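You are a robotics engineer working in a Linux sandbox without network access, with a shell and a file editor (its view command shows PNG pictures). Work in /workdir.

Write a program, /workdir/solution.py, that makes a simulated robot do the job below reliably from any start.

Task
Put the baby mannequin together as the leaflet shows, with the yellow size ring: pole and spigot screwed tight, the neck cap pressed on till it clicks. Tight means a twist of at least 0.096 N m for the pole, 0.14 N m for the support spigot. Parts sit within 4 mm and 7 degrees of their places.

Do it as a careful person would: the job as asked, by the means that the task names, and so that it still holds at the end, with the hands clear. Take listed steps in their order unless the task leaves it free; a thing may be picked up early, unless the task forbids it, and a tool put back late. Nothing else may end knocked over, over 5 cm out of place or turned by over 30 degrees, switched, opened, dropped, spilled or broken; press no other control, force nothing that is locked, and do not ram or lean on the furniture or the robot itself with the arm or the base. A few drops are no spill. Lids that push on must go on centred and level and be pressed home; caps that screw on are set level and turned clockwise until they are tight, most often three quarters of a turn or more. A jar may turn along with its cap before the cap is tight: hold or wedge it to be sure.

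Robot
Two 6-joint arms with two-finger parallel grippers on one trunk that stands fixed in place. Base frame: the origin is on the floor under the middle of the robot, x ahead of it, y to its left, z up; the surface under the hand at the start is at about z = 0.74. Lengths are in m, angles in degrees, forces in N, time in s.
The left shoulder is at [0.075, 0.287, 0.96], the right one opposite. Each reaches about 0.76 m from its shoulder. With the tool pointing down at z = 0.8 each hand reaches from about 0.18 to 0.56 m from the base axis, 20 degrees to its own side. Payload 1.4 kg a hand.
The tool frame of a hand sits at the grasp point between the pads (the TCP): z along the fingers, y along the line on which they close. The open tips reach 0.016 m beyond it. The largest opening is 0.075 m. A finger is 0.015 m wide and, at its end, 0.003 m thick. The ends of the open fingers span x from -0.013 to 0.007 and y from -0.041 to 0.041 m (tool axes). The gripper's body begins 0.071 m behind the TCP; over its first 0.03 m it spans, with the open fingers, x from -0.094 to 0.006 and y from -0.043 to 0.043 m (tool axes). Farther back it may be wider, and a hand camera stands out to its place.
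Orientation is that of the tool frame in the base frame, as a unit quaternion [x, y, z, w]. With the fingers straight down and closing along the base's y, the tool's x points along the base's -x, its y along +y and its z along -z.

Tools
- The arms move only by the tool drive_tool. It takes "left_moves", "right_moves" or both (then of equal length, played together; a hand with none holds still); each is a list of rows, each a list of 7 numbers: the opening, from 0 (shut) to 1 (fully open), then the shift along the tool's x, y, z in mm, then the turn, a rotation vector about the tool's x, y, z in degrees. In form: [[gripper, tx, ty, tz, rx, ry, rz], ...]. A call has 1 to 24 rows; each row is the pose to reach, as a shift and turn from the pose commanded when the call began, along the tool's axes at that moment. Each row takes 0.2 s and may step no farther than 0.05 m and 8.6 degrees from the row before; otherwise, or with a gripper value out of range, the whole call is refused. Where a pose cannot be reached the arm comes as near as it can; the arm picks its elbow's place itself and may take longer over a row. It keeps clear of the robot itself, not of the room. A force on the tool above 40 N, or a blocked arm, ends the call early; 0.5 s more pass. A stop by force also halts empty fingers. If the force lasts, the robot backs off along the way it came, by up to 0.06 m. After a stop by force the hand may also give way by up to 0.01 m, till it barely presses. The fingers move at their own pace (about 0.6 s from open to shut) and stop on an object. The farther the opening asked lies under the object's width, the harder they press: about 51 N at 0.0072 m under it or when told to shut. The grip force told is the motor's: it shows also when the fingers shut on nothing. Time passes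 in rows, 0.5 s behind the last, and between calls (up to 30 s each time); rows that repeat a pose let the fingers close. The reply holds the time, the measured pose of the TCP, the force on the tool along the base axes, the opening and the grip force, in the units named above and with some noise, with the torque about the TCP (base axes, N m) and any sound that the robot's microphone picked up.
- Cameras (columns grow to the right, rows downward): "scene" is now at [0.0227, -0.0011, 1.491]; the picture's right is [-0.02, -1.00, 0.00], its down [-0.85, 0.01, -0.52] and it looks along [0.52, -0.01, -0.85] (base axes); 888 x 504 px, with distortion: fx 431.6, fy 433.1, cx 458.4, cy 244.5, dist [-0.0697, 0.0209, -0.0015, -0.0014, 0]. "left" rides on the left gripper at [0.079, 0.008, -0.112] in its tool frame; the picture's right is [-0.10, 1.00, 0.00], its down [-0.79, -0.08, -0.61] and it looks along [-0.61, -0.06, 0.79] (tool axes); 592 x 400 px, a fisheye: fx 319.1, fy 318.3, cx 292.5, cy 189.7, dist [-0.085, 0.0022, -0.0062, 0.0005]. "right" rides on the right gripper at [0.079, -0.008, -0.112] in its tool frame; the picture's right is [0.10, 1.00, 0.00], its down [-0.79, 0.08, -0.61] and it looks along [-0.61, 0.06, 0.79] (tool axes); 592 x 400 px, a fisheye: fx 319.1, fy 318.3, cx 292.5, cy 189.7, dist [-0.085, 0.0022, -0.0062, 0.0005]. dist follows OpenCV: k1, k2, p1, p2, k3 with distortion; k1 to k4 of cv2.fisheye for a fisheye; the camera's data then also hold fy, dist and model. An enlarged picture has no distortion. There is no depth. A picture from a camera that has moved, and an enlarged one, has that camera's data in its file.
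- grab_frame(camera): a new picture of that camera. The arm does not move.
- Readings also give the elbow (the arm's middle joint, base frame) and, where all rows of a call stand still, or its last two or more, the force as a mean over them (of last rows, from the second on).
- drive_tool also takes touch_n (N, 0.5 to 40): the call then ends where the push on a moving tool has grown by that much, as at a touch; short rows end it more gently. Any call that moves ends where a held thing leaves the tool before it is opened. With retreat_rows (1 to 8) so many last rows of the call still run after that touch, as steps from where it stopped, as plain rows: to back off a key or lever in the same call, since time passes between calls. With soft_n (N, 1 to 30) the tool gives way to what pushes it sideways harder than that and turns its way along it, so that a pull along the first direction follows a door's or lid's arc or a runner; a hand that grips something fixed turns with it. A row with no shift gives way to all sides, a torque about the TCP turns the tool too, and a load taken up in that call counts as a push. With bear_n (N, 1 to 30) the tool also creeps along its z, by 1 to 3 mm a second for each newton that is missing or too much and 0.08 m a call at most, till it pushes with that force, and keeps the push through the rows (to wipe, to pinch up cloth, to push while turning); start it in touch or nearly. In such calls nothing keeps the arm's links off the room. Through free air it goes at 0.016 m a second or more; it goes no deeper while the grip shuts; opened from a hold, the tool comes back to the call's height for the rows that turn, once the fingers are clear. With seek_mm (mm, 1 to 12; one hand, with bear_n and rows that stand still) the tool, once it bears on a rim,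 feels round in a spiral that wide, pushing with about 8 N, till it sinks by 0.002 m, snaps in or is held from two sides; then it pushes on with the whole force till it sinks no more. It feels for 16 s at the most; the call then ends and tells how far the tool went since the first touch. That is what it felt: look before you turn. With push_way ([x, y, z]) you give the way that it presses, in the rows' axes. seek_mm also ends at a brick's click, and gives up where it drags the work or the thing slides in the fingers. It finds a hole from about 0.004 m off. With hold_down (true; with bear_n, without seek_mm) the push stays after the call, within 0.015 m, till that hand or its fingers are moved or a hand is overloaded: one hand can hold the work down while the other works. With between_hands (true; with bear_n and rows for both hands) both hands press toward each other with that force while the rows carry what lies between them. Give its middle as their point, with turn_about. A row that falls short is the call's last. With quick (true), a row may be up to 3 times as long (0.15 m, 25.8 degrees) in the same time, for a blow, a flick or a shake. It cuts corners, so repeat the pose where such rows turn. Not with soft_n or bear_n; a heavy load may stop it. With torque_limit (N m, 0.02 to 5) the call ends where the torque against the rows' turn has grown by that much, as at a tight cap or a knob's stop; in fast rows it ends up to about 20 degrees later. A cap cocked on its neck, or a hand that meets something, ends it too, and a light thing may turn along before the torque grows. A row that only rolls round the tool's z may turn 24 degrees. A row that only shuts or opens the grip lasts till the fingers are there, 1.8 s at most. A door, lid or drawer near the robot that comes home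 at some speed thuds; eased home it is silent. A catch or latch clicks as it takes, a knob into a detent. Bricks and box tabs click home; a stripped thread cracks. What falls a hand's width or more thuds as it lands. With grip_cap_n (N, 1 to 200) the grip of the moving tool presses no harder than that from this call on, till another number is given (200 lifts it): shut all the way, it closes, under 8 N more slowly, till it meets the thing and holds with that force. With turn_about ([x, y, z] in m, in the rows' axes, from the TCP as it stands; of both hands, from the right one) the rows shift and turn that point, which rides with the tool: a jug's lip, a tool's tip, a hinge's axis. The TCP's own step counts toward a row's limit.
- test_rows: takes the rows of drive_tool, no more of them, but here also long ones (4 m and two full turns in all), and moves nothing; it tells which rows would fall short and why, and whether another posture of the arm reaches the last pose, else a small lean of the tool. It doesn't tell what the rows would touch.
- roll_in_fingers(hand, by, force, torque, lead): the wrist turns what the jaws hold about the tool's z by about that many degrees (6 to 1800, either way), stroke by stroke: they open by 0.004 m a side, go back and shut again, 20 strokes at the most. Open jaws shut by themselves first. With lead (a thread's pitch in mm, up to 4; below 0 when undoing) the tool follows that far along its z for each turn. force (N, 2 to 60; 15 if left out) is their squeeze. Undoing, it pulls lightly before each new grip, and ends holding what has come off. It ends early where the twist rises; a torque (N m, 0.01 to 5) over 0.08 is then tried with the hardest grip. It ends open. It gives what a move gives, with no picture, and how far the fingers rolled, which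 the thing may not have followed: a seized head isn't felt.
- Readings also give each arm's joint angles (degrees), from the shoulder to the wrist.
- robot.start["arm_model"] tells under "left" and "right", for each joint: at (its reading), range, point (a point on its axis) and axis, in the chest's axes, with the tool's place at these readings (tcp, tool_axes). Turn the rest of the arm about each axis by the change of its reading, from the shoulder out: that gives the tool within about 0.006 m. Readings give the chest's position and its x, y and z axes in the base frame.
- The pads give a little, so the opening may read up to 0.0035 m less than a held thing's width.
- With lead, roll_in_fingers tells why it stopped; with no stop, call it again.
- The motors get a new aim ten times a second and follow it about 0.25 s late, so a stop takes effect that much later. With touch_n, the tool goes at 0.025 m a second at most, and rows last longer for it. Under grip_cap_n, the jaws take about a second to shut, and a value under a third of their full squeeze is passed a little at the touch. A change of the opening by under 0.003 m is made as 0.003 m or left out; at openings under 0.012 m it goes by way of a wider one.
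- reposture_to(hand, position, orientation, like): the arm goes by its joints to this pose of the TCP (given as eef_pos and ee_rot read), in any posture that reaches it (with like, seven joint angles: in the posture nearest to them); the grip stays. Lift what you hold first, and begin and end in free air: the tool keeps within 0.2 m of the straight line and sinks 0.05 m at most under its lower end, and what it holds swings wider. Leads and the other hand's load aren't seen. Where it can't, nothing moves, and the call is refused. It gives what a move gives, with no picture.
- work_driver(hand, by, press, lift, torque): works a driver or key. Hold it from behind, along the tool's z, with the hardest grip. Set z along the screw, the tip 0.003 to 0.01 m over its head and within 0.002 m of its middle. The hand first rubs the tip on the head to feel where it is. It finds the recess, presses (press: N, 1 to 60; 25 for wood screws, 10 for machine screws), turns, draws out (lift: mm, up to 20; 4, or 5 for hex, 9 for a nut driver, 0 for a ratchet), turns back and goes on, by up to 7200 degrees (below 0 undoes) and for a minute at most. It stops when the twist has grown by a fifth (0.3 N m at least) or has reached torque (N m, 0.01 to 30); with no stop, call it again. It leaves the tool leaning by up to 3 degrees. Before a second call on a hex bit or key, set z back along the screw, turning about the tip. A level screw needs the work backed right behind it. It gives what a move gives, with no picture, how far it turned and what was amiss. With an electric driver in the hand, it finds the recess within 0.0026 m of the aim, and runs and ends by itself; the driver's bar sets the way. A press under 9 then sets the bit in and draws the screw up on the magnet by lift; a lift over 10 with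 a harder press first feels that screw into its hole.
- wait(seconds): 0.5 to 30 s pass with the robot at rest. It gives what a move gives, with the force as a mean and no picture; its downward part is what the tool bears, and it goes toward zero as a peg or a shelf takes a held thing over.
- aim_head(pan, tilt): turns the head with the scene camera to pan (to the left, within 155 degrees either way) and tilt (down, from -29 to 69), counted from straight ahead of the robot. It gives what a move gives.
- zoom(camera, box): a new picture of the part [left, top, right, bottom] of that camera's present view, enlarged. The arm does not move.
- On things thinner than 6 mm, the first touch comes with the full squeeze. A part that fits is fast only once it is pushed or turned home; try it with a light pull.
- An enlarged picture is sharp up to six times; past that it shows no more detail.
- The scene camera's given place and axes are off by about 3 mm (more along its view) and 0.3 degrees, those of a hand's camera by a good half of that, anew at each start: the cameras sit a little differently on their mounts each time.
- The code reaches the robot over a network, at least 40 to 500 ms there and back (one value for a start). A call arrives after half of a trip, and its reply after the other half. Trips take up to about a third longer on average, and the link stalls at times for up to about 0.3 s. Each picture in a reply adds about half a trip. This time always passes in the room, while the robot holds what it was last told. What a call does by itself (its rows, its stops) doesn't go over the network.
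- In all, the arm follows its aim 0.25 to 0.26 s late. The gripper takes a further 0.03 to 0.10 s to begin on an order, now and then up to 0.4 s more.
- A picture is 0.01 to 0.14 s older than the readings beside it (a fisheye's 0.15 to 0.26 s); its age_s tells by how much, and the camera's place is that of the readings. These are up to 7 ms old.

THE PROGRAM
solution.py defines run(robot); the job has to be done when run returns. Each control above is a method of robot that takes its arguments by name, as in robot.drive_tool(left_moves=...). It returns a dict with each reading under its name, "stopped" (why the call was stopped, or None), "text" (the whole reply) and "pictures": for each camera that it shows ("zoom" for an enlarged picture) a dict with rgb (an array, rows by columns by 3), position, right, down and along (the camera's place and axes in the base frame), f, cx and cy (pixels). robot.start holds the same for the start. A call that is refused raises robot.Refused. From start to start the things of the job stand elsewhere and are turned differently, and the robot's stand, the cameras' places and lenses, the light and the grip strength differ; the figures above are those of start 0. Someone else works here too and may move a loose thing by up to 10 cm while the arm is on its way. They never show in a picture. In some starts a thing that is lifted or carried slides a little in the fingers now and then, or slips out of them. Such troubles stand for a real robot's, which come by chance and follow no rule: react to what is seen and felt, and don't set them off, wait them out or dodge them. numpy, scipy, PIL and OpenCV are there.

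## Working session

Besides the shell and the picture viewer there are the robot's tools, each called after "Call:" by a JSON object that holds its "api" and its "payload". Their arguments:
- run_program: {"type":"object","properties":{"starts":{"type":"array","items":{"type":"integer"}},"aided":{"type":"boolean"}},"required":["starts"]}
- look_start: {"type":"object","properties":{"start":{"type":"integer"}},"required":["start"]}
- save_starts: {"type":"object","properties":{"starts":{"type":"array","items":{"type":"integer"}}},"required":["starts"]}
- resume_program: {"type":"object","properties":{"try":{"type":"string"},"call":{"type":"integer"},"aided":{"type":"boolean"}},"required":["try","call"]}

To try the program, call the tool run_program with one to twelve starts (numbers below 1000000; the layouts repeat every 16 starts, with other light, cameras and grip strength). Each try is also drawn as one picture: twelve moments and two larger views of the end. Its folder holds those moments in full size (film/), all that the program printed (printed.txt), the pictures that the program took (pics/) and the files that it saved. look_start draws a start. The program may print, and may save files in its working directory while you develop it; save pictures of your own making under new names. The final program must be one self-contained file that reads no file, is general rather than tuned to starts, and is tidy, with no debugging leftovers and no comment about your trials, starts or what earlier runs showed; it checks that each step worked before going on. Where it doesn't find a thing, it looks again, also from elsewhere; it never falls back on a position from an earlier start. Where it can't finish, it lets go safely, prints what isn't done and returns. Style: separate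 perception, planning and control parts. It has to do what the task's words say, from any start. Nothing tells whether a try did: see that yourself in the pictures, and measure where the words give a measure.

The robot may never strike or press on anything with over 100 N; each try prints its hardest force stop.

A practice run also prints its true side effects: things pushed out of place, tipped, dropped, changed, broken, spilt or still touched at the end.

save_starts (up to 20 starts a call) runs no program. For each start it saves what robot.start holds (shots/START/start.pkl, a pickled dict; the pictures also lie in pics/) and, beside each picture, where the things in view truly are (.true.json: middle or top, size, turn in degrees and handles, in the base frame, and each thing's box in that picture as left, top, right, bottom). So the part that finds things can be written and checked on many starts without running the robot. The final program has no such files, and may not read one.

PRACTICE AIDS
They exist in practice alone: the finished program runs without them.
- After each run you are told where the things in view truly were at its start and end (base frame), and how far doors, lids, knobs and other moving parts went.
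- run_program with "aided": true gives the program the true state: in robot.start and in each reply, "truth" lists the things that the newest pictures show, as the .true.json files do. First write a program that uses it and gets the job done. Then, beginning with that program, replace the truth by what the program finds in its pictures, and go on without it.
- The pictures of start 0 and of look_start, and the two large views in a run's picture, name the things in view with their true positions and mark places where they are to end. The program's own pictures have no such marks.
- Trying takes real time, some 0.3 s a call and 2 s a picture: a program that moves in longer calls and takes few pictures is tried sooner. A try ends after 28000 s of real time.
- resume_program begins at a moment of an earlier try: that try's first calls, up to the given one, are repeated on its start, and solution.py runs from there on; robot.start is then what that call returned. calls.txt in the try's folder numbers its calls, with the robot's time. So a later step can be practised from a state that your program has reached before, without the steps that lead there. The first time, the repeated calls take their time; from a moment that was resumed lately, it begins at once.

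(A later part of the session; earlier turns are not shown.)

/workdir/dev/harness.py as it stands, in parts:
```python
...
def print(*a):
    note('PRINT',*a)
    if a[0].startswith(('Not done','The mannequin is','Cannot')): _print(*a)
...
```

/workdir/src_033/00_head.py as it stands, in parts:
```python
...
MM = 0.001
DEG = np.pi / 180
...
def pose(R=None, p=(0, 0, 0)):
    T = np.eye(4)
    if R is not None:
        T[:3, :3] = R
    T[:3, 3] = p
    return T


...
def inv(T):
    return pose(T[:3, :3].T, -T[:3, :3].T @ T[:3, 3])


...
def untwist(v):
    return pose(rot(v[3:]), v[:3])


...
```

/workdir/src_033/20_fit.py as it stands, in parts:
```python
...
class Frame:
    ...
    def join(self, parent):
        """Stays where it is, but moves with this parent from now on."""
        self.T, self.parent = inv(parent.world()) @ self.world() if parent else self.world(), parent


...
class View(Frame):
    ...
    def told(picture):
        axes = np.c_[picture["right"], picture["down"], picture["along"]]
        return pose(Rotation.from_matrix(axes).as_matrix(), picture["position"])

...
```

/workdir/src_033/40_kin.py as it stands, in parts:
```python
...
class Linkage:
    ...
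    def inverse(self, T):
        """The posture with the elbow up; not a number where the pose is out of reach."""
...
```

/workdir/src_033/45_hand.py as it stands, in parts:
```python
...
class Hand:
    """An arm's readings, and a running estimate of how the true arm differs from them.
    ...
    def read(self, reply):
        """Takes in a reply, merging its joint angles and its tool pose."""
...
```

```bash
cd /workdir && cat > dev/oor.py <<'E'
import pickle,numpy as np,glob,re,sys
np.set_printoptions(precision=1,suppress=True,linewidth=200)
for d in sorted(glob.glob(f'/workdir/runs/{sys.argv[1]}_start*')):
    L=pickle.load(open(d+'/log.pkl','rb'));prev={}
    for i,(n,k,a,r) in enumerate(L):
        if k in('drive_tool','reposture_to'):
            h=a.get('hand') or ('left' if 'left_moves' in a else 'right')
            s=' | '.join(l for l in r['text'].split('\n') if not any(l.startswith(k) for k in("stops so far","left_","right_",'chest','head','time','truth','left joints','right joints')))
            if s.strip() and 'click' not in s and 'snap' not in s or k=='reposture_to':
                print(d[-2:],n,k[:5],h[0],len(a.get(h+'_moves',[])),np.delete(prev[h+'_joint angles'],2),np.delete(r[h+'_joint angles'],2),'w',r[h+'_width'],s[:190].replace('hand out of reach, approached as far as the arm can','OOR'))
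            prev=r
        elif 'left_joint angles' in r: prev=r
E
python dev/oor.py 033
```

```text
68 103 drive l 9 [22.4 73.1 45.8 26.4 84.4 -3. ] [22.3 68.6 43.4 31.9 84.3 -3. ] w 0.0116 stopped in row 9 (left hand): the held thing left the tool; the commanded pose is now the measured one
68 748 drive l 24 [-7.3 42.6 74.2 37.6 87.8  0.6] [-1.6 29.4 71.1 51.7 87.1 -0.1] w 0.0 heard: thud | stopped in row 7 (left hand): the held thing left the tool; the commanded pose is now the measured one
68 782 drive l 24 [ -3.9  26.4 111.6  -3.7  86.7  -0.1] [ -3.1  18.1 108.1   5.1  84.6  -1.8] w 0.0 stopped in row 4 (left hand): the held thing left the tool; the commanded pose is now the measured one
73 69 drive l 1 [ 26.2  46.   92.6  45.9  97.6 -88. ] [ 26.3  46.1  92.6  45.9  97.5 -88. ] w 0.0496 left OOR: row 1 (row 1: the arm can't take that pose from this posture; short by 0.0 m and 4.0 degrees)
73 83 drive l 3 [18.3 88.5 19.9 34.5 89.   3.9] [18.3 87.7 16.7 33.3 88.8  4.1] w 0.0745 left OOR: row 1 (row 1: the arm is stretched; short by 0.029 m and 4.0 degrees)
73 86 drive l 2 [18.  87.5 18.8 33.7 88.9  2.8] [18.1 86.  19.4 33.9 89.1  2.4] w 0.0745 left OOR: row 2 (row 2: the arm is stretched; short by 0.011 m and 2.0 degrees)
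74 67 drive l 1 [24.4 45.2 91.7 46.6 90.7 80.1] [24.5 45.3 91.8 46.5 90.9 80.1] w 0.0496 left OOR: row 1 (row 1: the arm can't take that pose from this posture; short by 0.0 m and 3.0 degrees)
74 81 drive l 4 [12.7 76.3 29.5 48.2 91.2 -6.6] [12.9 83.2 16.1 57.6 91.5 -5.7] w 0.0745 left OOR: row 4 (row 4: the arm is stretched; short by 0.011 m and 1.0 degrees)
74 82 drive l 4 [12.9 83.2 16.1 57.6 91.5 -5.7] [12.5 84.5 17.  58.2 90.7 -5.7] w 0.0745 left OOR: row 4 (row 4: the arm can't take that pose from this posture; short by 0.025 m and 3.0 degrees)
74 169 drive l 24 [ 31.   28.9 109.3  38.3  90.1  12.1] [14.9 80.7 17.2 83.7 87.3 -4. ] w 0.0489 left OOR: row 22 (row 22: the arm can't take that pose from this posture; short by 0.009 m and 0.0 degrees)
74 184 drive l 23 [-58.7   4.   90.4  85.6  96.    4.2] [-52.6   7.3  85.6  86.2  99.4   7. ] w 0.0748 left OOR: row 1 (row 1: joint 4 at its end (1 is at the shoulder); short by 0.01 m and 2.0 degrees)
74 185 repos l 0 [-52.6   7.3  85.6  86.2  99.4   7. ] [-52.7   7.2  85.6  86.2  99.9   7.4] w 0.0748 
77 589 drive l 24 [-19.7  43.7  66.   40.2 126.8  46.5] [-1.4 17.1 52.9 65.7 97.7 10.7] w 0.0 heard: thud | stopped in row 16 (left hand): the held thing left the tool; the commanded pose is now the measured one
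79 540 drive l 8 [  2.6  20.4 109.5  23.7  89.4   1.5] [  2.5  16.5 103.3  31.3  89.5   1.6] w 0.0 stopped in row 6 (left hand): the held thing left the tool; the commanded pose is now the measured one
79 572 drive l 8 [  2.4  11.6 133.2 -11.   88.6   0.6] [  2.4   5.  127.6  -2.8  88.6   0.6] w 0.0 stopped in row 7 (left hand): the held thing left the tool; the commanded pose is now the measured one
79 1171 drive r 10 [47.9  7.3 76.6 33.3 91.7  3.4] [47.8  8.3 75.4 33.4 91.8  3.6] w 0.0222 stopped in row 10 (right hand): the arm was blocked; the commanded pose is now the measured one
79 1172 drive r 11 [47.8  8.3 75.4 33.4 91.8  3.6] [47.9  8.7 75.4 33.1 91.8  3.6] w 0.0222 stopped in row 11 (right hand): the arm was blocked; the commanded pose is now the measured one
79 1173 drive r 12 [47.9  8.7 75.4 33.1 91.8  3.6] [47.9  9.1 75.6 32.2 91.8  3.6] w 0.0222 stopped in row 12 (right hand): the arm was blocked; the commanded pose is now the measured one
79 1174 drive r 14 [47.9  9.1 75.6 32.2 91.8  3.6] [48.   9.9 75.6 31.3 91.8  3.6] w 0.0222 stopped in row 14 (right hand): the arm was blocked; the commanded pose is now the measured one
79 1175 drive r 16 [48.   9.9 75.6 31.3 91.8  3.6] [48.  10.6 75.6 29.9 92.   3.6] w 0.0222 stopped in row 16 (right hand): the arm was blocked; the commanded pose is now the measured one
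79 1176 drive r 18 [48.  10.6 75.6 29.9 92.   3.6] [48.  10.9 75.5 30.2 92.   3.5] w 0.0222 stopped in row 16 (right hand): the arm was blocked; the commanded pose is now the measured one
```

```bash
cd /workdir && cat dev/lib.py | head -60; cat > dev/aim.py <<'E'
import sys;sys.path.insert(0,'/workdir/dev')
from lib import *
np.set_printoptions(precision=1,suppress=True,linewidth=200)
run,name,a,b=sys.argv[1],sys.argv[2],int(sys.argv[3]),int(sys.argv[4])
st=pickle.load(open(f'/workdir/runs/{run}/start.pkl','rb'));h=Hand(name,st);A=h.told(h.q)
for n,k,ar,r in pickle.load(open(f'/workdir/runs/{run}/log.pkl','rb')):
    if name+'_moves' in ar or ar.get('hand')==name:
        h.read(r)
        if k=='reposture_to': A=pose(Rotation.from_quat(ar['orientation']).as_matrix(),ar['position'])
        else:
            row=np.array(ar[name+'_moves'][-1]);A=A@untwist(np.r_[row[1:4]*MM,row[4:]*DEG])
        if r['stopped']: A=h.told(h.q)
        qa=h.linkage.inverse(inv(h.shoulder)@A)
        if a<=n<=b: print(n,len(ar.get(name+'_moves',[])),'q',h.q/DEG,'q-aim',(h.q-qa)/DEG,'mm',(h.told(h.q)-A)[:3,3]/MM,'F',h.force,'w',round(h.width*1e3,1),r['stopped'] or '','OOR'*('out of reach' in r['text']))
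E
python dev/aim.py 033_start73 left 46 102;  python dev/aim.py 033_start74 left 55 84
```

```text
import glob,os,pickle,json,time,sys
import numpy as np
from PIL import Image
np.set_printoptions(precision=3,suppress=True,linewidth=170)
for _f in sorted(glob.glob('/workdir/src/*.py')): exec(compile(open(_f).read(),_f,'exec'))
def loadpic(path):
    p=json.load(open(path[:-4]+'.json'));p={k:(np.array(v) if isinstance(v,list) else v) for k,v in p.items()}
    p['rgb']=np.array(Image.open(path).convert('RGB'));return p
def mkview(p,*a):
    v=View(p,*a);v.rgb=p['rgb'];return v
def draw(view,bodies,fit=None,scale=1,crop=None,scenery=()):
    img=cv2.resize(view.rgb,None,fx=scale,fy=scale,interpolation=cv2.INTER_CUBIC);allp=[]
    for b in bodies:
        es=[e for e in fit.edges if e.view is view and e.body is b] if fit else [Edges(view,b,list(bodies)+list(scenery),.002,300)]
        for e in es:
            if not e.count: continue
            P=view.project(apply(b.world(),e.local));allp.append(P);fo=e.found if fit else np.ones(len(P))
            for p,f in zip(P,fo): cv2.circle(img,tuple(int(x) for x in ((p+.5)*scale-.5)*16),14,(0,255,0) if f>.4 else (255,0,0),-1,cv2.LINE_AA,4)
    if crop and allp:
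        P=np.concatenate(allp);c=(P.min(0)+P.max(0))/2*scale
        img=cv2.getRectSubPix(img,crop,(float(int(c[0])),float(int(c[1]))))
    return img
def grid(imgs,cols,path='/tmp/a.png'):
    W=max(i.shape[1] for i in imgs);H=max(i.shape[0] for i in imgs)
    im=Image.new('RGB',(W*cols,H*((len(imgs)+cols-1)//cols)))
    for k,i in enumerate(imgs): im.paste(Image.fromarray(i),((k%cols)*W,(k//cols)*H))
    im.save(path)
NAMES={'mannequin foot':'foot','cover ring':'cover','yellow size ring':'yellow','hip piece':'hip','waist piece':'waist','chest piece':'chest','neck piece':'neck','mannequin arm':'arm','pole':'pole','support spigot':'spigot','neck cap':'cap','peg board':'board','arm holder':'holder','blue size ring':'blue'}
class Fake:
    def __init__(s,start): s.start=start
def note(*a): print(*a)
def layout_truth(s):
    out=[]
    for f in glob.glob(f'/workdir/shots/{s}/pics/*.true.json'):
        d=json.load(open(f))
        for t in (d if isinstance(d,list) else d['things']):
            if t['name'] in NAMES and not any(o['name']==t['name'] and o['centre']==t['centre'] for o in out): out.append(t)
    return out
def fake_cell(s,rng):
    c=Cell(Fake(pickle.load(open(f'/workdir/shots/{s}/start.pkl','rb'))))
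    for t in layout_truth(s):
        n=NAMES[t['name']]
        if n=='arm': rest=RESTS[n][0 if t['tilt']>101 else 6 if t['tilt']<80 else rng.choice([3,9])];yaw=rng.uniform(0,6.3)
        elif n in('pole','spigot'): rest=RESTS[n][0];yaw=rng.uniform(0,6.3)
        else: rest=RESTS[n][0];yaw=t['yaw']*DEG
        c.things.append(Body(n,SHAPES[n],pose(rot(UP*yaw),(*t['centre'][:2],0))@rest))
    return c
SURVEYS={int(d.split('start')[1]):d for d in glob.glob('/workdir/runs/02[89]_start*')}
def load_survey(n):
    s=pickle.load(open(SURVEYS[n]+'/survey.pkl','rb'));s['start']=pickle.load(open(SURVEYS[n]+'/start.pkl','rb'));return s
VOL=np.array(list(itertools.product((.24,.85),(-.58,.7),(.74,.88))))
def scene_view(s):
    v=View(s['frame']['pictures']['scene']);v.sharpen(VOL,[t['pictures']['zoom'] for t in s['tiles']]);v.rgb=rgb_of(v);return v
def err(b,tr):
    ts=[t for t in tr if NAMES[t['name']]==b.name]
    if not ts: return '-'
    t=min(ts,key=lambda t:norm(t['centre']-b.middle()));e=(b.middle()-t['centre'])/MM;w=SYMMETRY.get(b.name,0)
    return f"e{norm(e[:2]):.0f},{e[2]:.0f} t{np.degrees(angle(b.world()[:3,2],UP))-t['tilt']:.0f}"+(f" y{np.degrees(wrap(yaw_of(b.world())-t['yaw']*DEG,2*np.pi/w)):.0f}" if w else '')
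def offline_cell(s):
    c=Cell(Fake(s['start']))
46 24 q [17.  58.  61.7 60.8 73.7 97.6] q-aim [ 0.5  0.8 -0.4  0.4 -0.2 -0.1] mm [-3.5 -3.8 -4.5] F [ 1.5 -1.3 -0.3] w 48.0  
49 6 q [17.1 60.8 60.9 58.  73.7 98.3] q-aim [ 0.1  0.   0.1 -0.5  0.1  0. ] mm [ 0.7 -0.9 -0.9] F [-1.1 -0.7  0.2] w 48.0  
52 6 q [17.5 63.2 61.4 56.2 73.7 98.7] q-aim [-0.2  0.3  0.3  0.3  0.1 -0. ] mm [-2.7  2.9 -3.9] F [ 0.2 -0.5  1. ] w 47.9  
53 2 q [17.8 63.2 61.4 56.1 73.7 98.8] q-aim [0.2 0.4 0.2 0.1 0.2 0.1] mm [-3.1 -0.2 -4. ] F [ 1.  -0.2 -0.2] w 48.0  
54 2 q [18.  63.3 61.3 55.8 73.8 98.8] q-aim [ 0.3  0.4  0.1 -0.1  0.   0. ] mm [-2.6 -1.7 -4. ] F [-1.7  0.6  0.4] w 48.0  
55 2 q [17.9 63.2 61.4 56.  73.9 98.8] q-aim [0.2 0.3 0.3 0.1 0.1 0. ] mm [-3.5 -0.4 -4. ] F [ 1.7 -0.1 -0.8] w 48.0  
56 2 q [17.7 63.1 61.6 55.6 74.1 98.8] q-aim [ 0.   0.3  0.4 -0.4  0.1 -0. ] mm [-1.8  0.7 -4.5] F [ 3.2 -0.9 -0.4] w 48.0  
57 1 q [17.8 63.1 61.5 55.8 74.  98.7] q-aim [ 0.1  0.3  0.4 -0.2  0.1 -0.1] mm [-2.6  0.5 -4.5] F [ 3.1 -0.3  0.1] w 23.5  
58 9 q [17.7 61.3 61.2 61.2 75.3 98.6] q-aim [-0.   5.1  3.9 -0.5  5.9 -0. ] mm [-24.1  23.8 -69.1] F [  2.6  -0.3 -15.3] w 23.5  
61 24 q [24.7 45.6 78.1 62.7 91.1 -4.4] q-aim [-0.6  6.9  0.9 -6.  -1.4  2. ] mm [  4.7  -4.4 -52.7] F [  3.5  -1.4 -16.3] w 23.5  
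62 20 q [ 27.5  44.4  91.4  49.9 100.8 -86.4] q-aim [-0.1  4.1  3.3 -2.  -7.  -0.2] mm [-28.2  -5.  -49.7] F [ -1.1   1.7 -14.9] w 23.5  
65 6 q [ 26.4  46.   92.6  46.2  97.7 -87.6] q-aim [ 0.4  3.   2.1  0.4 -4.5  0.4] mm [-28.   -2.9 -32.9] F [-0.4 -2.1 -7. ] w 23.7  
66 5 q [ 26.2  46.   92.6  45.7  97.7 -88. ] q-aim [ 0.2  2.8  2.1 -0.1 -4.2  0. ] mm [-24.8  -2.4 -32. ] F [ 2.1 -1.  -9.6] w 23.5  
67 2 q [ 26.2  46.   92.6  46.   97.6 -88. ] q-aim [-0.   3.2  1.2 -1.5 -2.6 -0.1] mm [-13.7  -1.1 -29.3] F [ 4.2 -2.5 -8.5] w 23.5  
68 2 q [ 26.2  46.   92.6  45.9  97.6 -88. ] q-aim [ 0.   2.5  1.2 -1.  -3.  -0.1] mm [-14.1  -2.5 -24.6] F [ 2.1 -2.  -7.9] w 23.5  
69 1 q [ 26.3  46.1  92.6  45.9  97.5 -88. ] q-aim [ 0.1  2.5  1.2 -1.  -3.1 -0.1] mm [-14.6  -3.3 -25.1] F [ 0.5 -0.2 -0.5] w 49.6  OOR
70 8 q [ 26.2  43.5  84.6  58.7  95.2 -88.1] q-aim [-1.   2.6 -4.8  4.9 -2.3 -1. ] mm [ 1.5  0.2 -0.6] F [ 1.6 -1.8  0.7] w 49.6  
73 24 q [18.2 64.  62.4 12.5 90.1  3.5] q-aim [-0.3  1.  -3.7  6.8 -1.6  0.1] mm [-7.8  0.7 -2.4] F [-5.5  1.9  1.2] w 74.5  
74 2 q [18.3 63.9 62.5 12.4 90.2  3.6] q-aim [-0.8  3.1 -4.7  5.4 -2.6  1.6] mm [ -4.5   0.8 -15.5] F [-0.9 -0.1  0.2] w 74.5  
77 6 q [18.3 71.3 51.9 14.  90.9  3.6] q-aim [-0.7  3.7 -5.5  4.3 -2.1  1.2] mm [  0.    1.  -15.1] F [-1.2  0.7 -0.4] w 74.5  
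80 5 q [18.3 77.9 39.8 17.7 90.9  3.5] q-aim [-0.6  3.7 -7.2  4.2 -2.2  1. ] mm [ 5.2 -2.6 -3.8] F [ 2.4 -1.  -1.2] w 74.5  
81 2 q [18.2 80.7 31.5 24.7 89.9  3.7] q-aim [-0.3  3.6 -8.1  6.9 -1.3  0.5] mm [-1.6 -0.4 -1.8] F [-4.5  0.6  0.9] w 74.5  
82 4 q [18.3 88.5 19.9 34.5 89.   3.9] q-aim [ -0.1   8.  -11.7   9.6  -1.2   0.5] mm [-16.9   2.5 -33.4] F [ 1.4 -0.9 -0.3] w 74.5  
83 3 q [18.2 87.7 16.7 33.3 88.8  4.1] q-aim [-0.   0.  -2.6 -1.3 -0.6  0.5] mm [13.5 -6.2 19.8] F [ 0.5  0.  -0.1] w 74.5  OOR
84 3 q [18.1 86.5 18.6 33.3 88.8  3.5] q-aim [-0.2 -0.8  1.9 -0.1 -0.2 -0.3] mm [-3.4  2.7 -3.7] F [-2.8 -0.6 -0.3] w 74.5  
85 4 q [18.  87.5 18.8 33.8 88.9  2.8] q-aim [-0.2  1.2  0.2  0.3 -0.2 -0.4] mm [ -5.1   4.  -15. ] F [ 3.  -1.5 -1. ] w 74.5  
86 2 q [18.1 86.  19.4 33.9 89.1  2.4] q-aim [-0.1 -0.8  0.9  0.  -0.1 -0.1] mm [-0.5  1.4  2.4] F [-1.   0.7 -0.1] w 74.5  OOR
87 4 q [18.7 80.7 27.9 31.  90.5  1.2] q-aim [ 0.4 -5.1  8.5 -3.   1.1 -1.1] mm [-4.7  0.8  8. ] F [-2.6  0.4  0.3] w 74.5  
88 2 q [18.3 77.6 34.8 27.  91.3  1.9] q-aim [-0.3 -2.9  6.9 -3.5  0.4  0.4] mm [-4.5  5.8 -5. ] F [-0.9  0.  -1.2] w 74.5  
89 1 q [18.4 77.6 33.7 27.3 91.3  1.9] q-aim [-0.2 -2.9  5.8 -3.2  0.4  0.4] mm [-1.8  4.   0.9] F [-0.3  0.2 -1.4] w 0.0  
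90 1 q [18.3 77.6 33.7 27.3 91.3  1.9] q-aim [-0.2 -2.9  5.8 -3.2  0.4  0.4] mm [-1.5  4.3  1.2] F [ 0.2  0.  -1.1] w 74.1  
91 9 q [18.4 59.5 58.  18.7 91.5  2. ] q-aim [-0.2 -2.3  1.2 -0.6  0.1  0. ] mm [ 2.5  1.1 17.7] F [-0.5 -0.7  0.3] w 74.1  
92 2 q [18.3 59.3 58.  18.6 91.4  2. ] q-aim [-0.1  0.2  0.3  0.1 -0.  -0. ] mm [-2.   1.5 -4.8] F [ 3.8 -0.7 -0.6] w 74.1  
93 24 q [-56.2   9.5  90.6  72.6  88.   -1.9] q-aim [-1.6  1.3 -2.2 -0.9 -0.9 -0.7] mm [ 2.4 14.4  2.4] F [1.2 2.  0.6] w 74.1  
94 5 q [-64.    4.6  94.3  78.8  87.7  -2.5] q-aim [-2.   0.8 -1.5  0.8 -2.3 -2.5] mm [-2.4  4.5  2.8] F [0.1 0.8 0.4] w 74.1  
100 24 q [  7.1  43.1  83.6  10.2  62.1 -26.8] q-aim [-0.7 -3.6  1.   2.2 -1.2 -1.3] mm [-4.6  5.5 23.7] F [-4.   1.1  0.3] w 74.1  
101 12 q [ 11.5  60.5  65.4   9.3  65.1 -23. ] q-aim [-0.2 -2.9  2.3 -0.3 -0.1  0.2] mm [-1.9  2.1 16.3] F [-2.3  0.7 -0.5] w 74.1  
55 2 q [17.9 52.5 78.3 51.  90.2 89.7] q-aim [-0.1  0.2  0.3  0.  -0.1  0. ] mm [-2.2  1.3 -2.7] F [ 1.7  0.1 -1.1] w 48.0  
56 1 q [18.  52.5 78.3 51.1 90.3 89.7] q-aim [-0.   0.2  0.3  0.1 -0.1  0.1] mm [-2.7  0.8 -2.6] F [ 1.5 -0.6  0.3] w 23.6  
57 9 q [18.  51.1 76.4 56.9 90.7 89.7] q-aim [ 0.   5.4  2.3 -1.2  2.6  0. ] mm [-19.   14.  -51.9] F [  1.5   0.  -16.1] w 23.6  
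60 10 q [24.3 42.5 91.3 50.9 91.  80.8] q-aim [-0.   4.8  2.3 -1.8  2.9  0.1] mm [-14.2  16.  -43.6] F [  0.5   0.5 -16. ] w 23.6  
63 6 q [24.4 45.2 91.7 46.7 90.7 80. ] q-aim [-0.   3.3  1.5 -1.   2.1 -0.2] mm [-11.6  12.2 -28.9] F [ -1.9   0.4 -11.3] w 23.6  
64 4 q [24.4 45.2 91.7 46.7 90.7 80.1] q-aim [-0.1  3.1  1.4 -1.   2.3 -0.1] mm [-10.2  12.6 -27.7] F [  0.4   0.  -11.6] w 23.6  
65 3 q [24.4 45.3 91.8 46.4 90.7 80.1] q-aim [-0.  -0.3  0.6  0.4  1.5  0.1] mm [-2.1  5.9 -0.8] F [-0.6  2.1  0.4] w 23.6  
66 2 q [24.4 45.3 91.7 46.6 90.7 80.1] q-aim [ 0.   2.4  1.2 -0.8  1.8  0.1] mm [ -8.7   9.5 -21.6] F [-0.6 -0.1 -7. ] w 23.6  
67 1 q [24.5 45.3 91.8 46.5 90.8 80.1] q-aim [ 0.1  2.4  1.2 -0.9  2.   0.1] mm [ -8.8   9.5 -22.2] F [-0.2  0.  -0.3] w 49.6  OOR
68 8 q [25.  43.1 83.7 59.1 91.6 80.5] q-aim [ 0.5  2.7 -4.6  4.7  0.8  0.3] mm [ 0.2 -1.4 -0.1] F [ 2.6 -1.3  0. ] w 49.6  
71 21 q [12.6 59.4 60.2 34.2 89.1 -6.2] q-aim [ 0.7  2.7 -4.3  4.7  2.1 -0.3] mm [-4.2 -0.  -7.7] F [-1.2  1.3 -0.5] w 74.5  
74 6 q [12.6 64.3 56.8 33.6 88.9 -6.2] q-aim [ 0.7  2.7 -3.2  4.9  2.1 -0.2] mm [-11.6   1.6 -14.4] F [-2.6  1.  -1.1] w 74.5  
77 5 q [12.5 68.2 51.1 33.7 88.3 -7.3] q-aim [ 0.5  2.  -4.   4.7  1.7 -0.8] mm [-4.6  1.3 -3.6] F [-3.3  0.6 -0.9] w 74.5  
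78 2 q [12.6 69.8 45.8 36.7 89.3 -7.3] q-aim [ 0.3  1.8 -5.1  3.5  1.3 -0.3] mm [ 5.8 -0.2  6.2] F [-4.3  1.2  0.6] w 74.5  
79 4 q [12.6 72.4 39.8 42.5 90.1 -6.6] q-aim [ 0.1  2.7 -6.1  5.6  1.1  0.4] mm [-2.   2.1  0.1] F [-4.8  1.1  1.2] w 74.5  
80 2 q [12.7 76.3 29.5 48.2 91.2 -6.6] q-aim [  0.2   4.1 -10.3   6.1   1.4  -0.3] mm [8.7 0.6 9.6] F [-3.8  1.   0.4] w 74.5  
81 4 q [12.9 83.2 16.1 57.6 91.5 -5.7] q-aim [  0.2   7.  -13.4   9.3   0.6   0.6] mm [-6.8  0.8 -6.7] F [ 0.2 -0.3 -0.4] w 74.5  OOR
82 4 q [12.5 84.5 17.  58.2 90.7 -5.7] q-aim [-0.3  1.5  0.8  0.7 -0.5  0.1] mm [-10.5   3.7 -19.3] F [2.2 0.3 4. ] w 74.5  OOR
83 2 q [12.2 83.5 18.5 56.8 89.6 -5.7] q-aim [-0.4 -0.5  1.7 -1.  -0.8  0.1] mm [-0.5  1.4 -3.1] F [-1.1 -0.6  2.9] w 74.5  
84 2 q [12.1 83.5 18.2 56.8 89.3 -5.9] q-aim [-0.2  0.3 -0.1  0.4 -0.   0. ] mm [-1.9  2.8 -2.7] F [-2.4  0.6  4.1] w 74.5  
```

```bash
cd /workdir && export OMP_NUM_THREADS=1 OPENBLAS_NUM_THREADS=1; for s in 68 77 79; do for h in left right; do echo == $s $h; python dev/aim.py 033_start$s $h 0 2000 | awk '/q \[-6[0-9]|left the|blocked/' | cut -c1-150; done; done
```

```text
== 68 left
1 14 q [-62.4   4.   95.6  77.9  90.3  -0.5] q-aim [-0.4  0.1 -0.1 -0.1  0.3 -0.5] mm [-2.1  2.1 -0.1] F [ 0.3 -0.1  0.4] w 75.0  
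29 19 q [-62.    3.8  95.8  78.   90.1   0. ] q-aim [-0.  -0.   0.   0.   0.1  0. ] mm [-0.3 -0.1  0.1] F [0.7 1.4 0.7] w 75.0  
103 9 q [22.3 68.6 43.4 31.9 84.3 -3. ] q-aim [-0.  0. -0.  0.  0. -0.] mm [0. 0. 0.] F [-0.5  1.1 -0.1] w 11.6 stopped in row 9 (left hand): the held
106 9 q [-61.8   3.6  96.2  78.4  90.2   0.9] q-aim [ 0.2 -0.2  0.4  0.4  0.2  0.9] mm [-0.6 -3.5 -0.5] F [-0.7 -0.2  0.1] w 0.0  
172 24 q [-62.    4.3  95.4  77.8  90.5   1.1] q-aim [ 0.5 -0.7  1.  -1.7  1.7  1.9] mm [ 0.1  2.9 -2. ] F [-0.8 -2.5 -0.9] w 74.8  
173 3 q [-61.9   4.3  95.5  78.3  90.2   0.3] q-aim [ 0.1  0.5 -0.3  0.3  0.2  0.3] mm [ 0.2  0.5 -0.7] F [-0.1  1.   0.3] w 74.8  
215 5 q [-62.2   3.5  96.3  76.7  90.1  -0.3] q-aim [-0.2 -0.3  0.5 -1.3  0.1 -0.3] mm [ 0.3  3.7 -1.5] F [-0.5 -0.2 -0.4] w 33.1  
356 24 q [-62.3   4.   95.9  78.5  90.4   0.2] q-aim [ 0.3  1.3 -1.2 -0.9 -0.9 -0.9] mm [ 7.1  7.2 -1.4] F [1.2 2.9 1.2] w 44.0  
357 1 q [-62.1   4.1  95.8  78.4  90.4   0.1] q-aim [-0.1  0.3 -0.   0.4  0.4  0.1] mm [-1.9 -0.6 -0.9] F [ 0.4 -0.6 -1.3] w 44.0  
404 24 q [-62.    3.9  97.3  78.1  90.2   0.1] q-aim [0.  0.1 1.6 0.1 0.2 0.1] mm [-3.5 -5.6 -6. ] F [-1.2 -0.5 -1.3] w 58.8  
520 5 q [-61.8   4.   95.7  78.3  90.1  -0.1] q-aim [ 0.2  0.2 -0.1  0.3  0.1 -0.1] mm [-0.1 -0.9 -0.2] F [-0.8  1.2  0.6] w 38.9  
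670 13 q [-61.9   3.7  96.3  78.1  90.3  -0.1] q-aim [ 0.1 -0.2  0.5  0.1  0.3 -0.1] mm [-1.5 -2.3 -1.2] F [-1.2  0.3  0.1] w 44.3  
722 21 q [-62.    3.5  96.1  78.5  90.    0. ] q-aim [-0.  -0.3  0.3  0.5  0.   0. ] mm [-1.8 -2.9  0.6] F [-0.2  0.8 -0.3] w 74.7  
748 24 q [-1.6 29.4 71.1 51.7 87.1 -0.1] q-aim [ 0.  0.  0. -0.  0.  0.] mm [0. 0. 0.] F [-0.6  0.2 -3. ] w 0.0 stopped in row 7 (left hand): the held
750 18 q [-62.4   4.1  95.6  78.5  90.2   0.4] q-aim [-0.4  0.3 -0.2  0.5  0.2  0.4] mm [-2.2  0.1  0.1] F [ 0.1 -0.5 -0.5] w 0.0  
782 24 q [ -3.1  18.1 108.1   5.1  84.6  -1.8] q-aim [ 0.  0.  0. -0.  0.  0.] mm [0. 0. 0.] F [-0.2 -0.5 -1.7] w 0.0 stopped in row 4 (left hand): th
784 18 q [-62.1   3.7  95.7  77.7  89.9   1.1] q-aim [-0.1 -0.1 -0.1 -0.3 -0.1  1.1] mm [1.2 1.1 0.7] F [-0.9 -0.4 -0.1] w 0.0  
847 21 q [-62.    3.9  96.3  78.   90.3   0.1] q-aim [0.  0.1 0.6 0.1 0.3 0.1] mm [-1.8 -1.7 -2.5] F [-1.2 -1.7 -1.5] w 74.7  
925 20 q [-62.4   4.5  95.7  78.2  90.2  -0.4] q-aim [-0.4  0.7 -0.1  0.2  0.2 -0.4] mm [-2.4  1.2 -2.3] F [ 0.  -0.3 -0.8] w 55.3  
969 16 q [-61.8   3.9  95.2  78.2  89.7   0.3] q-aim [ 0.2  0.1 -0.6  0.2 -0.3  0.3] mm [2.5 0.3 1.8] F [0.2 1.5 1.8] w 58.8  
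1093 21 q [-61.9   4.1  95.9  78.   89.8   0.1] q-aim [ 0.1  0.3  0.1 -0.  -0.2  0.1] mm [ 1.  -0.7 -1.5] F [0.5 1.2 0.4] w 66.7  
1163 24 q [-62.2   4.1  96.1  78.2  90.2  -0.3] q-aim [-0.2  0.3  0.3  0.2  0.2 -0.3] mm [-2.1 -0.9 -2. ] F [-0.3  0.6  0.4] w 75.0  
1249 21 q [-61.9   4.4  95.7  78.2  90.3  -0.1] q-aim [ 0.1  0.6 -0.1  0.2  0.3 -0.1] mm [-0.4 -0.2 -2. ] F [ 0.2 -0.1 -0.3] w 48.2  
== 68 right
2 19 q [-62.1   4.   96.   78.1  90.9  -0.1] q-aim [-0.1  0.2  0.2  0.1  0.9 -0.1] mm [-3.5 -0.3 -1.7] F [-0.7 -0.4 -1.6] w 75.0  
41 19 q [-61.8   3.8  96.2  77.9  90.3   0.1] q-aim [ 0.2  0.   0.4 -0.1  0.3  0.1] mm [-0.5  1.  -1.6] F [-0.5 -0.1 -0.4] w 75.0  
271 8 q [-62.    3.5  96.7  77.9  90.1   0.1] q-aim [ 0.  -0.3  1.  -0.1  0.1  0.1] mm [-1.7  3.2 -2.3] F [-0.8  0.4 -0.9] w 42.8  
1030 14 q [-62.    3.8  96.   77.9  90.1  -0.1] q-aim [-0.  -0.   0.3 -0.1  0.1 -0.1] mm [-0.7  0.5 -1. ] F [ 0.8 -0.9 -0.2] w 74.2  
1128 22 q [-62.    3.7  96.5  77.5  90.4   0.1] q-aim [ 0.  -0.2  0.7 -0.5  0.4  0.1] mm [-1.4  0.3 -2.4] F [ 1.2  0.2 -0.7] w 74.5  
1196 17 q [-62.    3.9  95.7  78.2  90.3   0.3] q-aim [ 0.   0.1 -0.1  0.2  0.3  0.3] mm [-0.5  0.1 -0. ] F [ 0.3 -1.   0.3] w 48.3  
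== 77 left
1 16 q [-62.3   3.6  96.   78.1  89.9  -0.2] q-aim [-0.3 -0.2  0.3  0.2 -0.1 -0.2] mm [-1.9 -1.  -0. ] F [0.2 0.7 0.1] w 75.0  
29 19 q [-61.9   4.2  95.5  78.1  90.    0.3] q-aim [ 0.1  0.4 -0.3  0.1  0.   0.3] mm [ 1.1  0.6 -0.3] F [ 0.  -0.6 -0.1] w 75.0  
118 23 q [-62.1   4.   95.5  78.2  90.   -0.2] q-aim [-0.1  0.2 -0.3  0.2 -0.  -0.2] mm [-0.3  0.5  0.4] F [0.1 1.6 0.9] w 75.0  
255 17 q [-61.9   3.7  96.3  77.8  90.2   0.1] q-aim [ 0.1 -0.1  0.5 -0.2  0.2  0.1] mm [-0.8 -1.2 -1.7] F [ 0.4  0.9 -0.3] w 44.0  
305 24 q [-62.1   3.6  96.3  77.9  90.1   0.2] q-aim [ 0.4  1.1  1.7 -1.5  0.9  1.3] mm [  0.2   0.3 -11.9] F [ 0.   0.4 -1.8] w 58.8  
306 2 q [-61.9   3.6  96.3  77.7  90.1   0.1] q-aim [ 0.1 -0.2  0.6 -0.3  0.1  0.1] mm [-0.3 -1.1 -1.3] F [-0.6  0.1 -0.9] w 58.8  
480 12 q [-62.1   3.7  96.3  77.9  90.2   0. ] q-aim [-0.1 -0.1  0.5 -0.1  0.2  0. ] mm [-1.8 -0.8 -1.7] F [0.8 0.2 1. ] w 44.3  
523 20 q [-62.6   3.7  96.1  78.2  90.1  -0.5] q-aim [-0.6 -0.1  0.3  0.2  0.1 -0.5] mm [-4.2 -0.3 -0.7] F [-0.9  0.3 -0.7] w 74.6  
570 24 q [-62.4   3.9  95.9  78.2  90.1  -0.3] q-aim [-0.4  0.1  0.1  0.2  0.1 -0.3] mm [-2.8 -0.  -0.6] F [0.5 0.5 1.1] w 74.6  
589 24 q [-1.4 17.1 52.9 65.7 97.7 10.7] q-aim [-0.  0. -0.  0. -0. -0.] mm [0. 0. 0.] F [ 0.   0.6 -2.3] w 0.0 stopped in row 16 (left hand): the hel
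591 17 q [-62.    3.7  96.2  78.1  90.1   0. ] q-aim [-0.  -0.1  0.4  0.1  0.1  0. ] mm [-1.3 -1.8 -1. ] F [ 0.5  0.9 -0.5] w 0.0  
666 24 q [-62.3   3.8  96.2  77.5  90.2   0.5] q-aim [ 0.1  1.5 -0.9  0.8  1.4  1.5] mm [-1.9  1.9 -2.2] F [2.3 2.3 1.7] w 55.3  
667 3 q [-62.2   3.8  96.2  77.6  89.8  -0. ] q-aim [-0.2 -0.   0.4 -0.4 -0.2 -0. ] mm [-0.2 -0.  -1.9] F [ 0.4 -0.9 -0.4] w 55.3  
736 24 q [-61.9   4.1  95.7  78.   89.9   0.1] q-aim [ 0.1  0.3 -0.1 -0.  -0.1  0.1] mm [ 0.9  0.2 -0.9] F [-0.3 -0.1  0. ] w 70.5  
978 15 q [-62.2   3.8  96.2  78.   89.9   0.4] q-aim [-0.2  0.   0.5  0.  -0.1  0.4] mm [-1.3 -1.4 -1.8] F [-0.3  0.4  0.5] w 72.8  
1022 20 q [-62.    3.9  96.4  77.9  90.2  -0. ] q-aim [ 0.   0.1  0.6 -0.1  0.2 -0. ] mm [-1.5 -1.5 -2.7] F [-0.6 -1.1 -0.5] w 74.8  
1089 21 q [-62.    4.2  96.   77.9  89.8  -0. ] q-aim [-0.   0.4  0.3 -0.1 -0.2 -0. ] mm [ 0.1 -0.6 -2.6] F [-0.2  0.1 -0.1] w 48.0  
== 77 right
2 18 q [-62.2   4.   96.   78.3  90.1  -0.2] q-aim [-0.2  0.2  0.2  0.3  0.1 -0.2] mm [-2.2  1.1 -1.5] F [-0.8  1.1  0. ] w 75.0  
40 19 q [-62.    3.9  96.2  77.6  90.   -0.3] q-aim [-0.   0.1  0.4 -0.4 -0.  -0.3] mm [-0.2 -0.1 -2.3] F [ 0.4  0.7 -1. ] w 75.0  
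338 20 q [-62.1   4.1  95.6  78.2  90.   -0.3] q-aim [-0.1  0.3 -0.2  0.2  0.  -0.3] mm [-0.5 -0.3 -0.4] F [ 0.5 -0.8  0.5] w 38.8  
721 5 q [-61.9   4.1  95.2  78.5  90.    0.1] q-aim [ 0.1  0.3 -0.6  0.5  0.   0.1] mm [0.4 0.1 1.3] F [ 1.  -1.1  1.6] w 74.9  
827 9 q [-61.9   3.3  96.   78.2  90.2   0.3] q-aim [ 0.1 -0.5  0.2  0.2  0.2  0.3] mm [-1.1  1.8  1.5] F [-0.4  0.2  0.3] w 63.4  
895 14 q [-62.4   3.8  96.9  78.1  90.   -0.2] q-aim [-0.4 -0.   1.1  0.1  0.  -0.2] mm [-4.   3.4 -3.9] F [-1.8  0.5 -0.7] w 74.8  
941 6 q [-61.8   4.   96.   78.1  90.3  -0.2] q-aim [ 0.2  0.2  0.2  0.1  0.3 -0.2] mm [-0.6  0.9 -1.6] F [ 0.4  0.3 -0.5] w 75.0  
1049 24 q [-62.    4.2  95.7  78.1  90.1  -0.1] q-aim [ 0.4  1.5 -1.1 -0.9  1.3  0.7] mm [ 3.  -8.7 -2.8] F [ 2.  -1.5  1.2] w 48.1  
1050 3 q [-61.9   4.3  95.6  78.3  90.2  -0.2] q-aim [ 0.1  0.5 -0.2  0.3  0.2 -0.2] mm [-0.4  0.  -1.1] F [ 0.4 -1.3  0.7] w 48.1  
== 79 left
1 12 q [-61.9   4.   95.6  78.2  90.    0.3] q-aim [ 0.1  0.2 -0.1  0.2 -0.   0.3] mm [ 0.7 -0.7 -0.2] F [1.2 1.3 0.3] w 75.0  
29 19 q [-62.1   4.5  95.6  77.8  89.9  -0.4] q-aim [-0.1  0.7 -0.2 -0.2 -0.1 -0.4] mm [ 0.5  1.8 -2.2] F [0.3 1.2 0.4] w 75.0  
70 24 q [-62.1   3.5  96.7  77.9  90.    0. ] q-aim [ 0.4  1.  -0.5 -1.3  1.3  0.9] mm [ 2.6  7.7 -3.1] F [1.5 1.6 0.9] w 49.4  
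71 2 q [-62.1   3.6  96.6  78.   90.2  -0.2] q-aim [-0.1 -0.2  0.8 -0.   0.2 -0.2] mm [-2.5 -2.3 -2.2] F [-0.2 -1.4 -1.2] w 49.4  
261 5 q [-61.8   3.7  96.   78.   90.5   0.2] q-aim [ 0.2 -0.1  0.2  0.   0.5  0.2] mm [-1.1 -0.6 -0.3] F [0.4 1.8 0.2] w 43.9  
522 24 q [-62.5   3.8  95.7  78.6  90.7  -0.4] q-aim [ 0.1  1.2 -1.3 -0.7 -0.7 -1.3] mm [ 5.6  7.  -0.3] F [1.1 1.5 1. ] w 44.5  
523 3 q [-62.4   3.9  95.7  78.6  90.6   0. ] q-aim [-0.4  0.1 -0.1  0.6  0.6  0. ] mm [-3.8 -0.3  0.4] F [-0.8 -1.6 -0.1] w 44.5  
540 8 q [  2.5  16.4 103.3  31.3  89.5   1.5] q-aim [-0.  0. -0.  0. -0. -0.] mm [0. 0. 0.] F [ 0.9 -0.1 -1.3] w 0.0 stopped in row 6 (left hand): the
542 17 q [-62.3   3.9  95.9  77.7  90.9  -0.1] q-aim [-0.3  0.1  0.2 -0.2  0.9 -0.1] mm [-3.4  2.3 -1.2] F [0.8 1.2 1. ] w 0.0  
572 8 q [  2.4   5.  127.6  -2.8  88.6   0.6] q-aim [-0.  0. -0.  0. -0. -0.] mm [0. 0. 0.] F [-0.7  0.3 -2. ] w 0.0 stopped in row 7 (left hand): the
574 18 q [-61.8   3.   95.2  78.1  90.2   0.1] q-aim [ 0.2 -0.8 -0.6  0.2  0.2  0.1] mm [0.8 0.7 5.5] F [-0.4  0.1 -0.2] w 0.0  
638 24 q [-62.1   4.   96.4  78.   90.2  -0. ] q-aim [-0.1  0.2  0.6 -0.   0.2 -0. ] mm [-2.  -1.4 -2.9] F [-0.6  0.1 -0.8] w 74.7  
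672 20 q [-62.2   3.4  96.5  78.1  90.1  -0.1] q-aim [-0.2 -0.4  0.7  0.1  0.1 -0.1] mm [-2.8 -2.4 -0.9] F [-0.1 -0.9 -0.1] w 75.0  
720 24 q [-62.3   3.4  96.7  78.4  89.9  -0.5] q-aim [ 0.2  0.7 -0.3 -0.9  1.1  0.3] mm [ 0.8  5.8 -2.4] F [1.8 2.4 1.2] w 74.7  
721 1 q [-62.3   3.5  96.5  78.4  90.   -0.7] q-aim [-0.3 -0.3  0.8  0.4  0.  -0.7] mm [-3.9 -3.6 -1.4] F [-1.  -0.6 -1.4] w 74.7  
890 23 q [-62.    4.   96.8  78.1  90.3   0.2] q-aim [0.  0.2 1.  0.2 0.3 0.2] mm [-2.6 -3.7 -4.5] F [-1.1 -0.5 -1.5] w 55.3  
987 11 q [-62.6   3.8  95.9  78.6  90.1  -0.6] q-aim [-0.6  0.   0.1  0.6  0.1 -0.6] mm [-4.3 -1.2 -0.2] F [-0.4  0.5 -0.1] w 66.7  
1067 17 q [-61.9   4.   95.4  78.6  90.    0.3] q-aim [ 0.1  0.2 -0.4  0.6 -0.   0.3] mm [ 0.1 -1.2  1. ] F [ 1.1 -0.2 -0.1] w 72.8  
== 79 right
2 15 q [-62.1   4.1  96.1  77.5  90.6  -0.5] q-aim [-0.1  0.2  0.3 -0.5  0.6 -0.5] mm [-1.8 -2.2 -2.4] F [-0.8  0.2 -0.3] w 75.0  
41 19 q [-61.9   4.1  96.   77.8  90.   -0.2] q-aim [ 0.1  0.3  0.2 -0.2 -0.  -0.2] mm [ 0.2 -0.  -2.3] F [ 0.5 -0.8 -0.2] w 75.0  
116 24 q [-62.4   3.7  96.2  77.3  89.9  -0.4] q-aim [ 0.1  1.2  1.4 -2.1 -1.3 -1.4] mm [  4.8  -2.7 -11.3] F [-0.1 -0.2 -1.8] w 64.8  
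117 3 q [-62.3   3.8  96.1  77.7  89.9  -0. ] q-aim [-0.3  0.   0.4 -0.3 -0.1 -0. ] mm [-1.2 -0.5 -1.5] F [-0.3  0.9 -0.9] w 64.8  
171 11 q [-61.7   3.6  96.5  77.7  90.1   0.4] q-aim [ 0.3 -0.2  0.7 -0.3  0.1  0.4] mm [ 0.5  2.1 -2. ] F [ 0.4 -0.3 -0.1] w 42.8  
382 4 q [-62.    3.7  96.1  78.2  90.    0.1] q-aim [ 0.  -0.1  0.3  0.2  0.   0.1] mm [-0.9  2.1 -0.6] F [-0.4  0.4  0.5] w 56.6  
957 19 q [-62.1   3.5  96.2  78.4  89.9   0.2] q-aim [-0.1 -0.3  0.4  0.4 -0.1  0.2] mm [-1.4  3.   0.1] F [-1.3  0.1 -0.8] w 74.9  
1112 24 q [-61.9   2.8  96.7  78.6  89.8   0.4] q-aim [ 0.6  0.4 -0.1 -1.1  1.1  1.2] mm [ 2.9 -4.6 -2. ] F [ 2.3 -1.8  1.2] w 75.0  
1113 2 q [-61.7   2.9  96.7  78.4  90.    0.5] q-aim [ 0.3 -0.9  0.9  0.4  0.   0.5] mm [-1.4  5.9  0.5] F [-0.6  1.6 -0.6] w 75.0  
1171 10 q [47.8  8.3 75.4 33.4 91.8  3.6] q-aim [-0.  0. -0.  0. -0. -0.] mm [0. 0. 0.] F [-0.2 -0.5 12.3] w 22.2 stopped in row 10 (right hand): the 
1172 11 q [47.9  8.7 75.4 33.1 91.7  3.6] q-aim [0. 0. 0. 0. 0. 0.] mm [0. 0. 0.] F [-0.1 -0.5 16. ] w 22.2 stopped in row 11 (right hand): the arm wa
1173 12 q [47.9  9.1 75.6 32.2 91.8  3.6] q-aim [-0. -0.  0. -0. -0. -0.] mm [0. 0. 0.] F [ 0.8  0.2 18.6] w 22.2 stopped in row 12 (right hand): the 
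1174 14 q [48.   9.9 75.6 31.3 91.8  3.6] q-aim [ 0. -0.  0.  0.  0.  0.] mm [0. 0. 0.] F [ 0.2  0.  21.1] w 22.2 stopped in row 14 (right hand): the 
1175 16 q [48.  10.6 75.6 29.9 92.   3.6] q-aim [0. 0. 0. 0. 0. 0.] mm [0. 0. 0.] F [-0.1 -0.7 23.1] w 22.2 stopped in row 16 (right hand): the arm wa
1176 18 q [48.  11.  75.5 30.2 92.   3.5] q-aim [-0.  0.  0. -0. -0. -0.] mm [0. 0. 0.] F [ 0.3 -0.2  2.2] w 22.2 stopped in row 16 (right hand): the 
```

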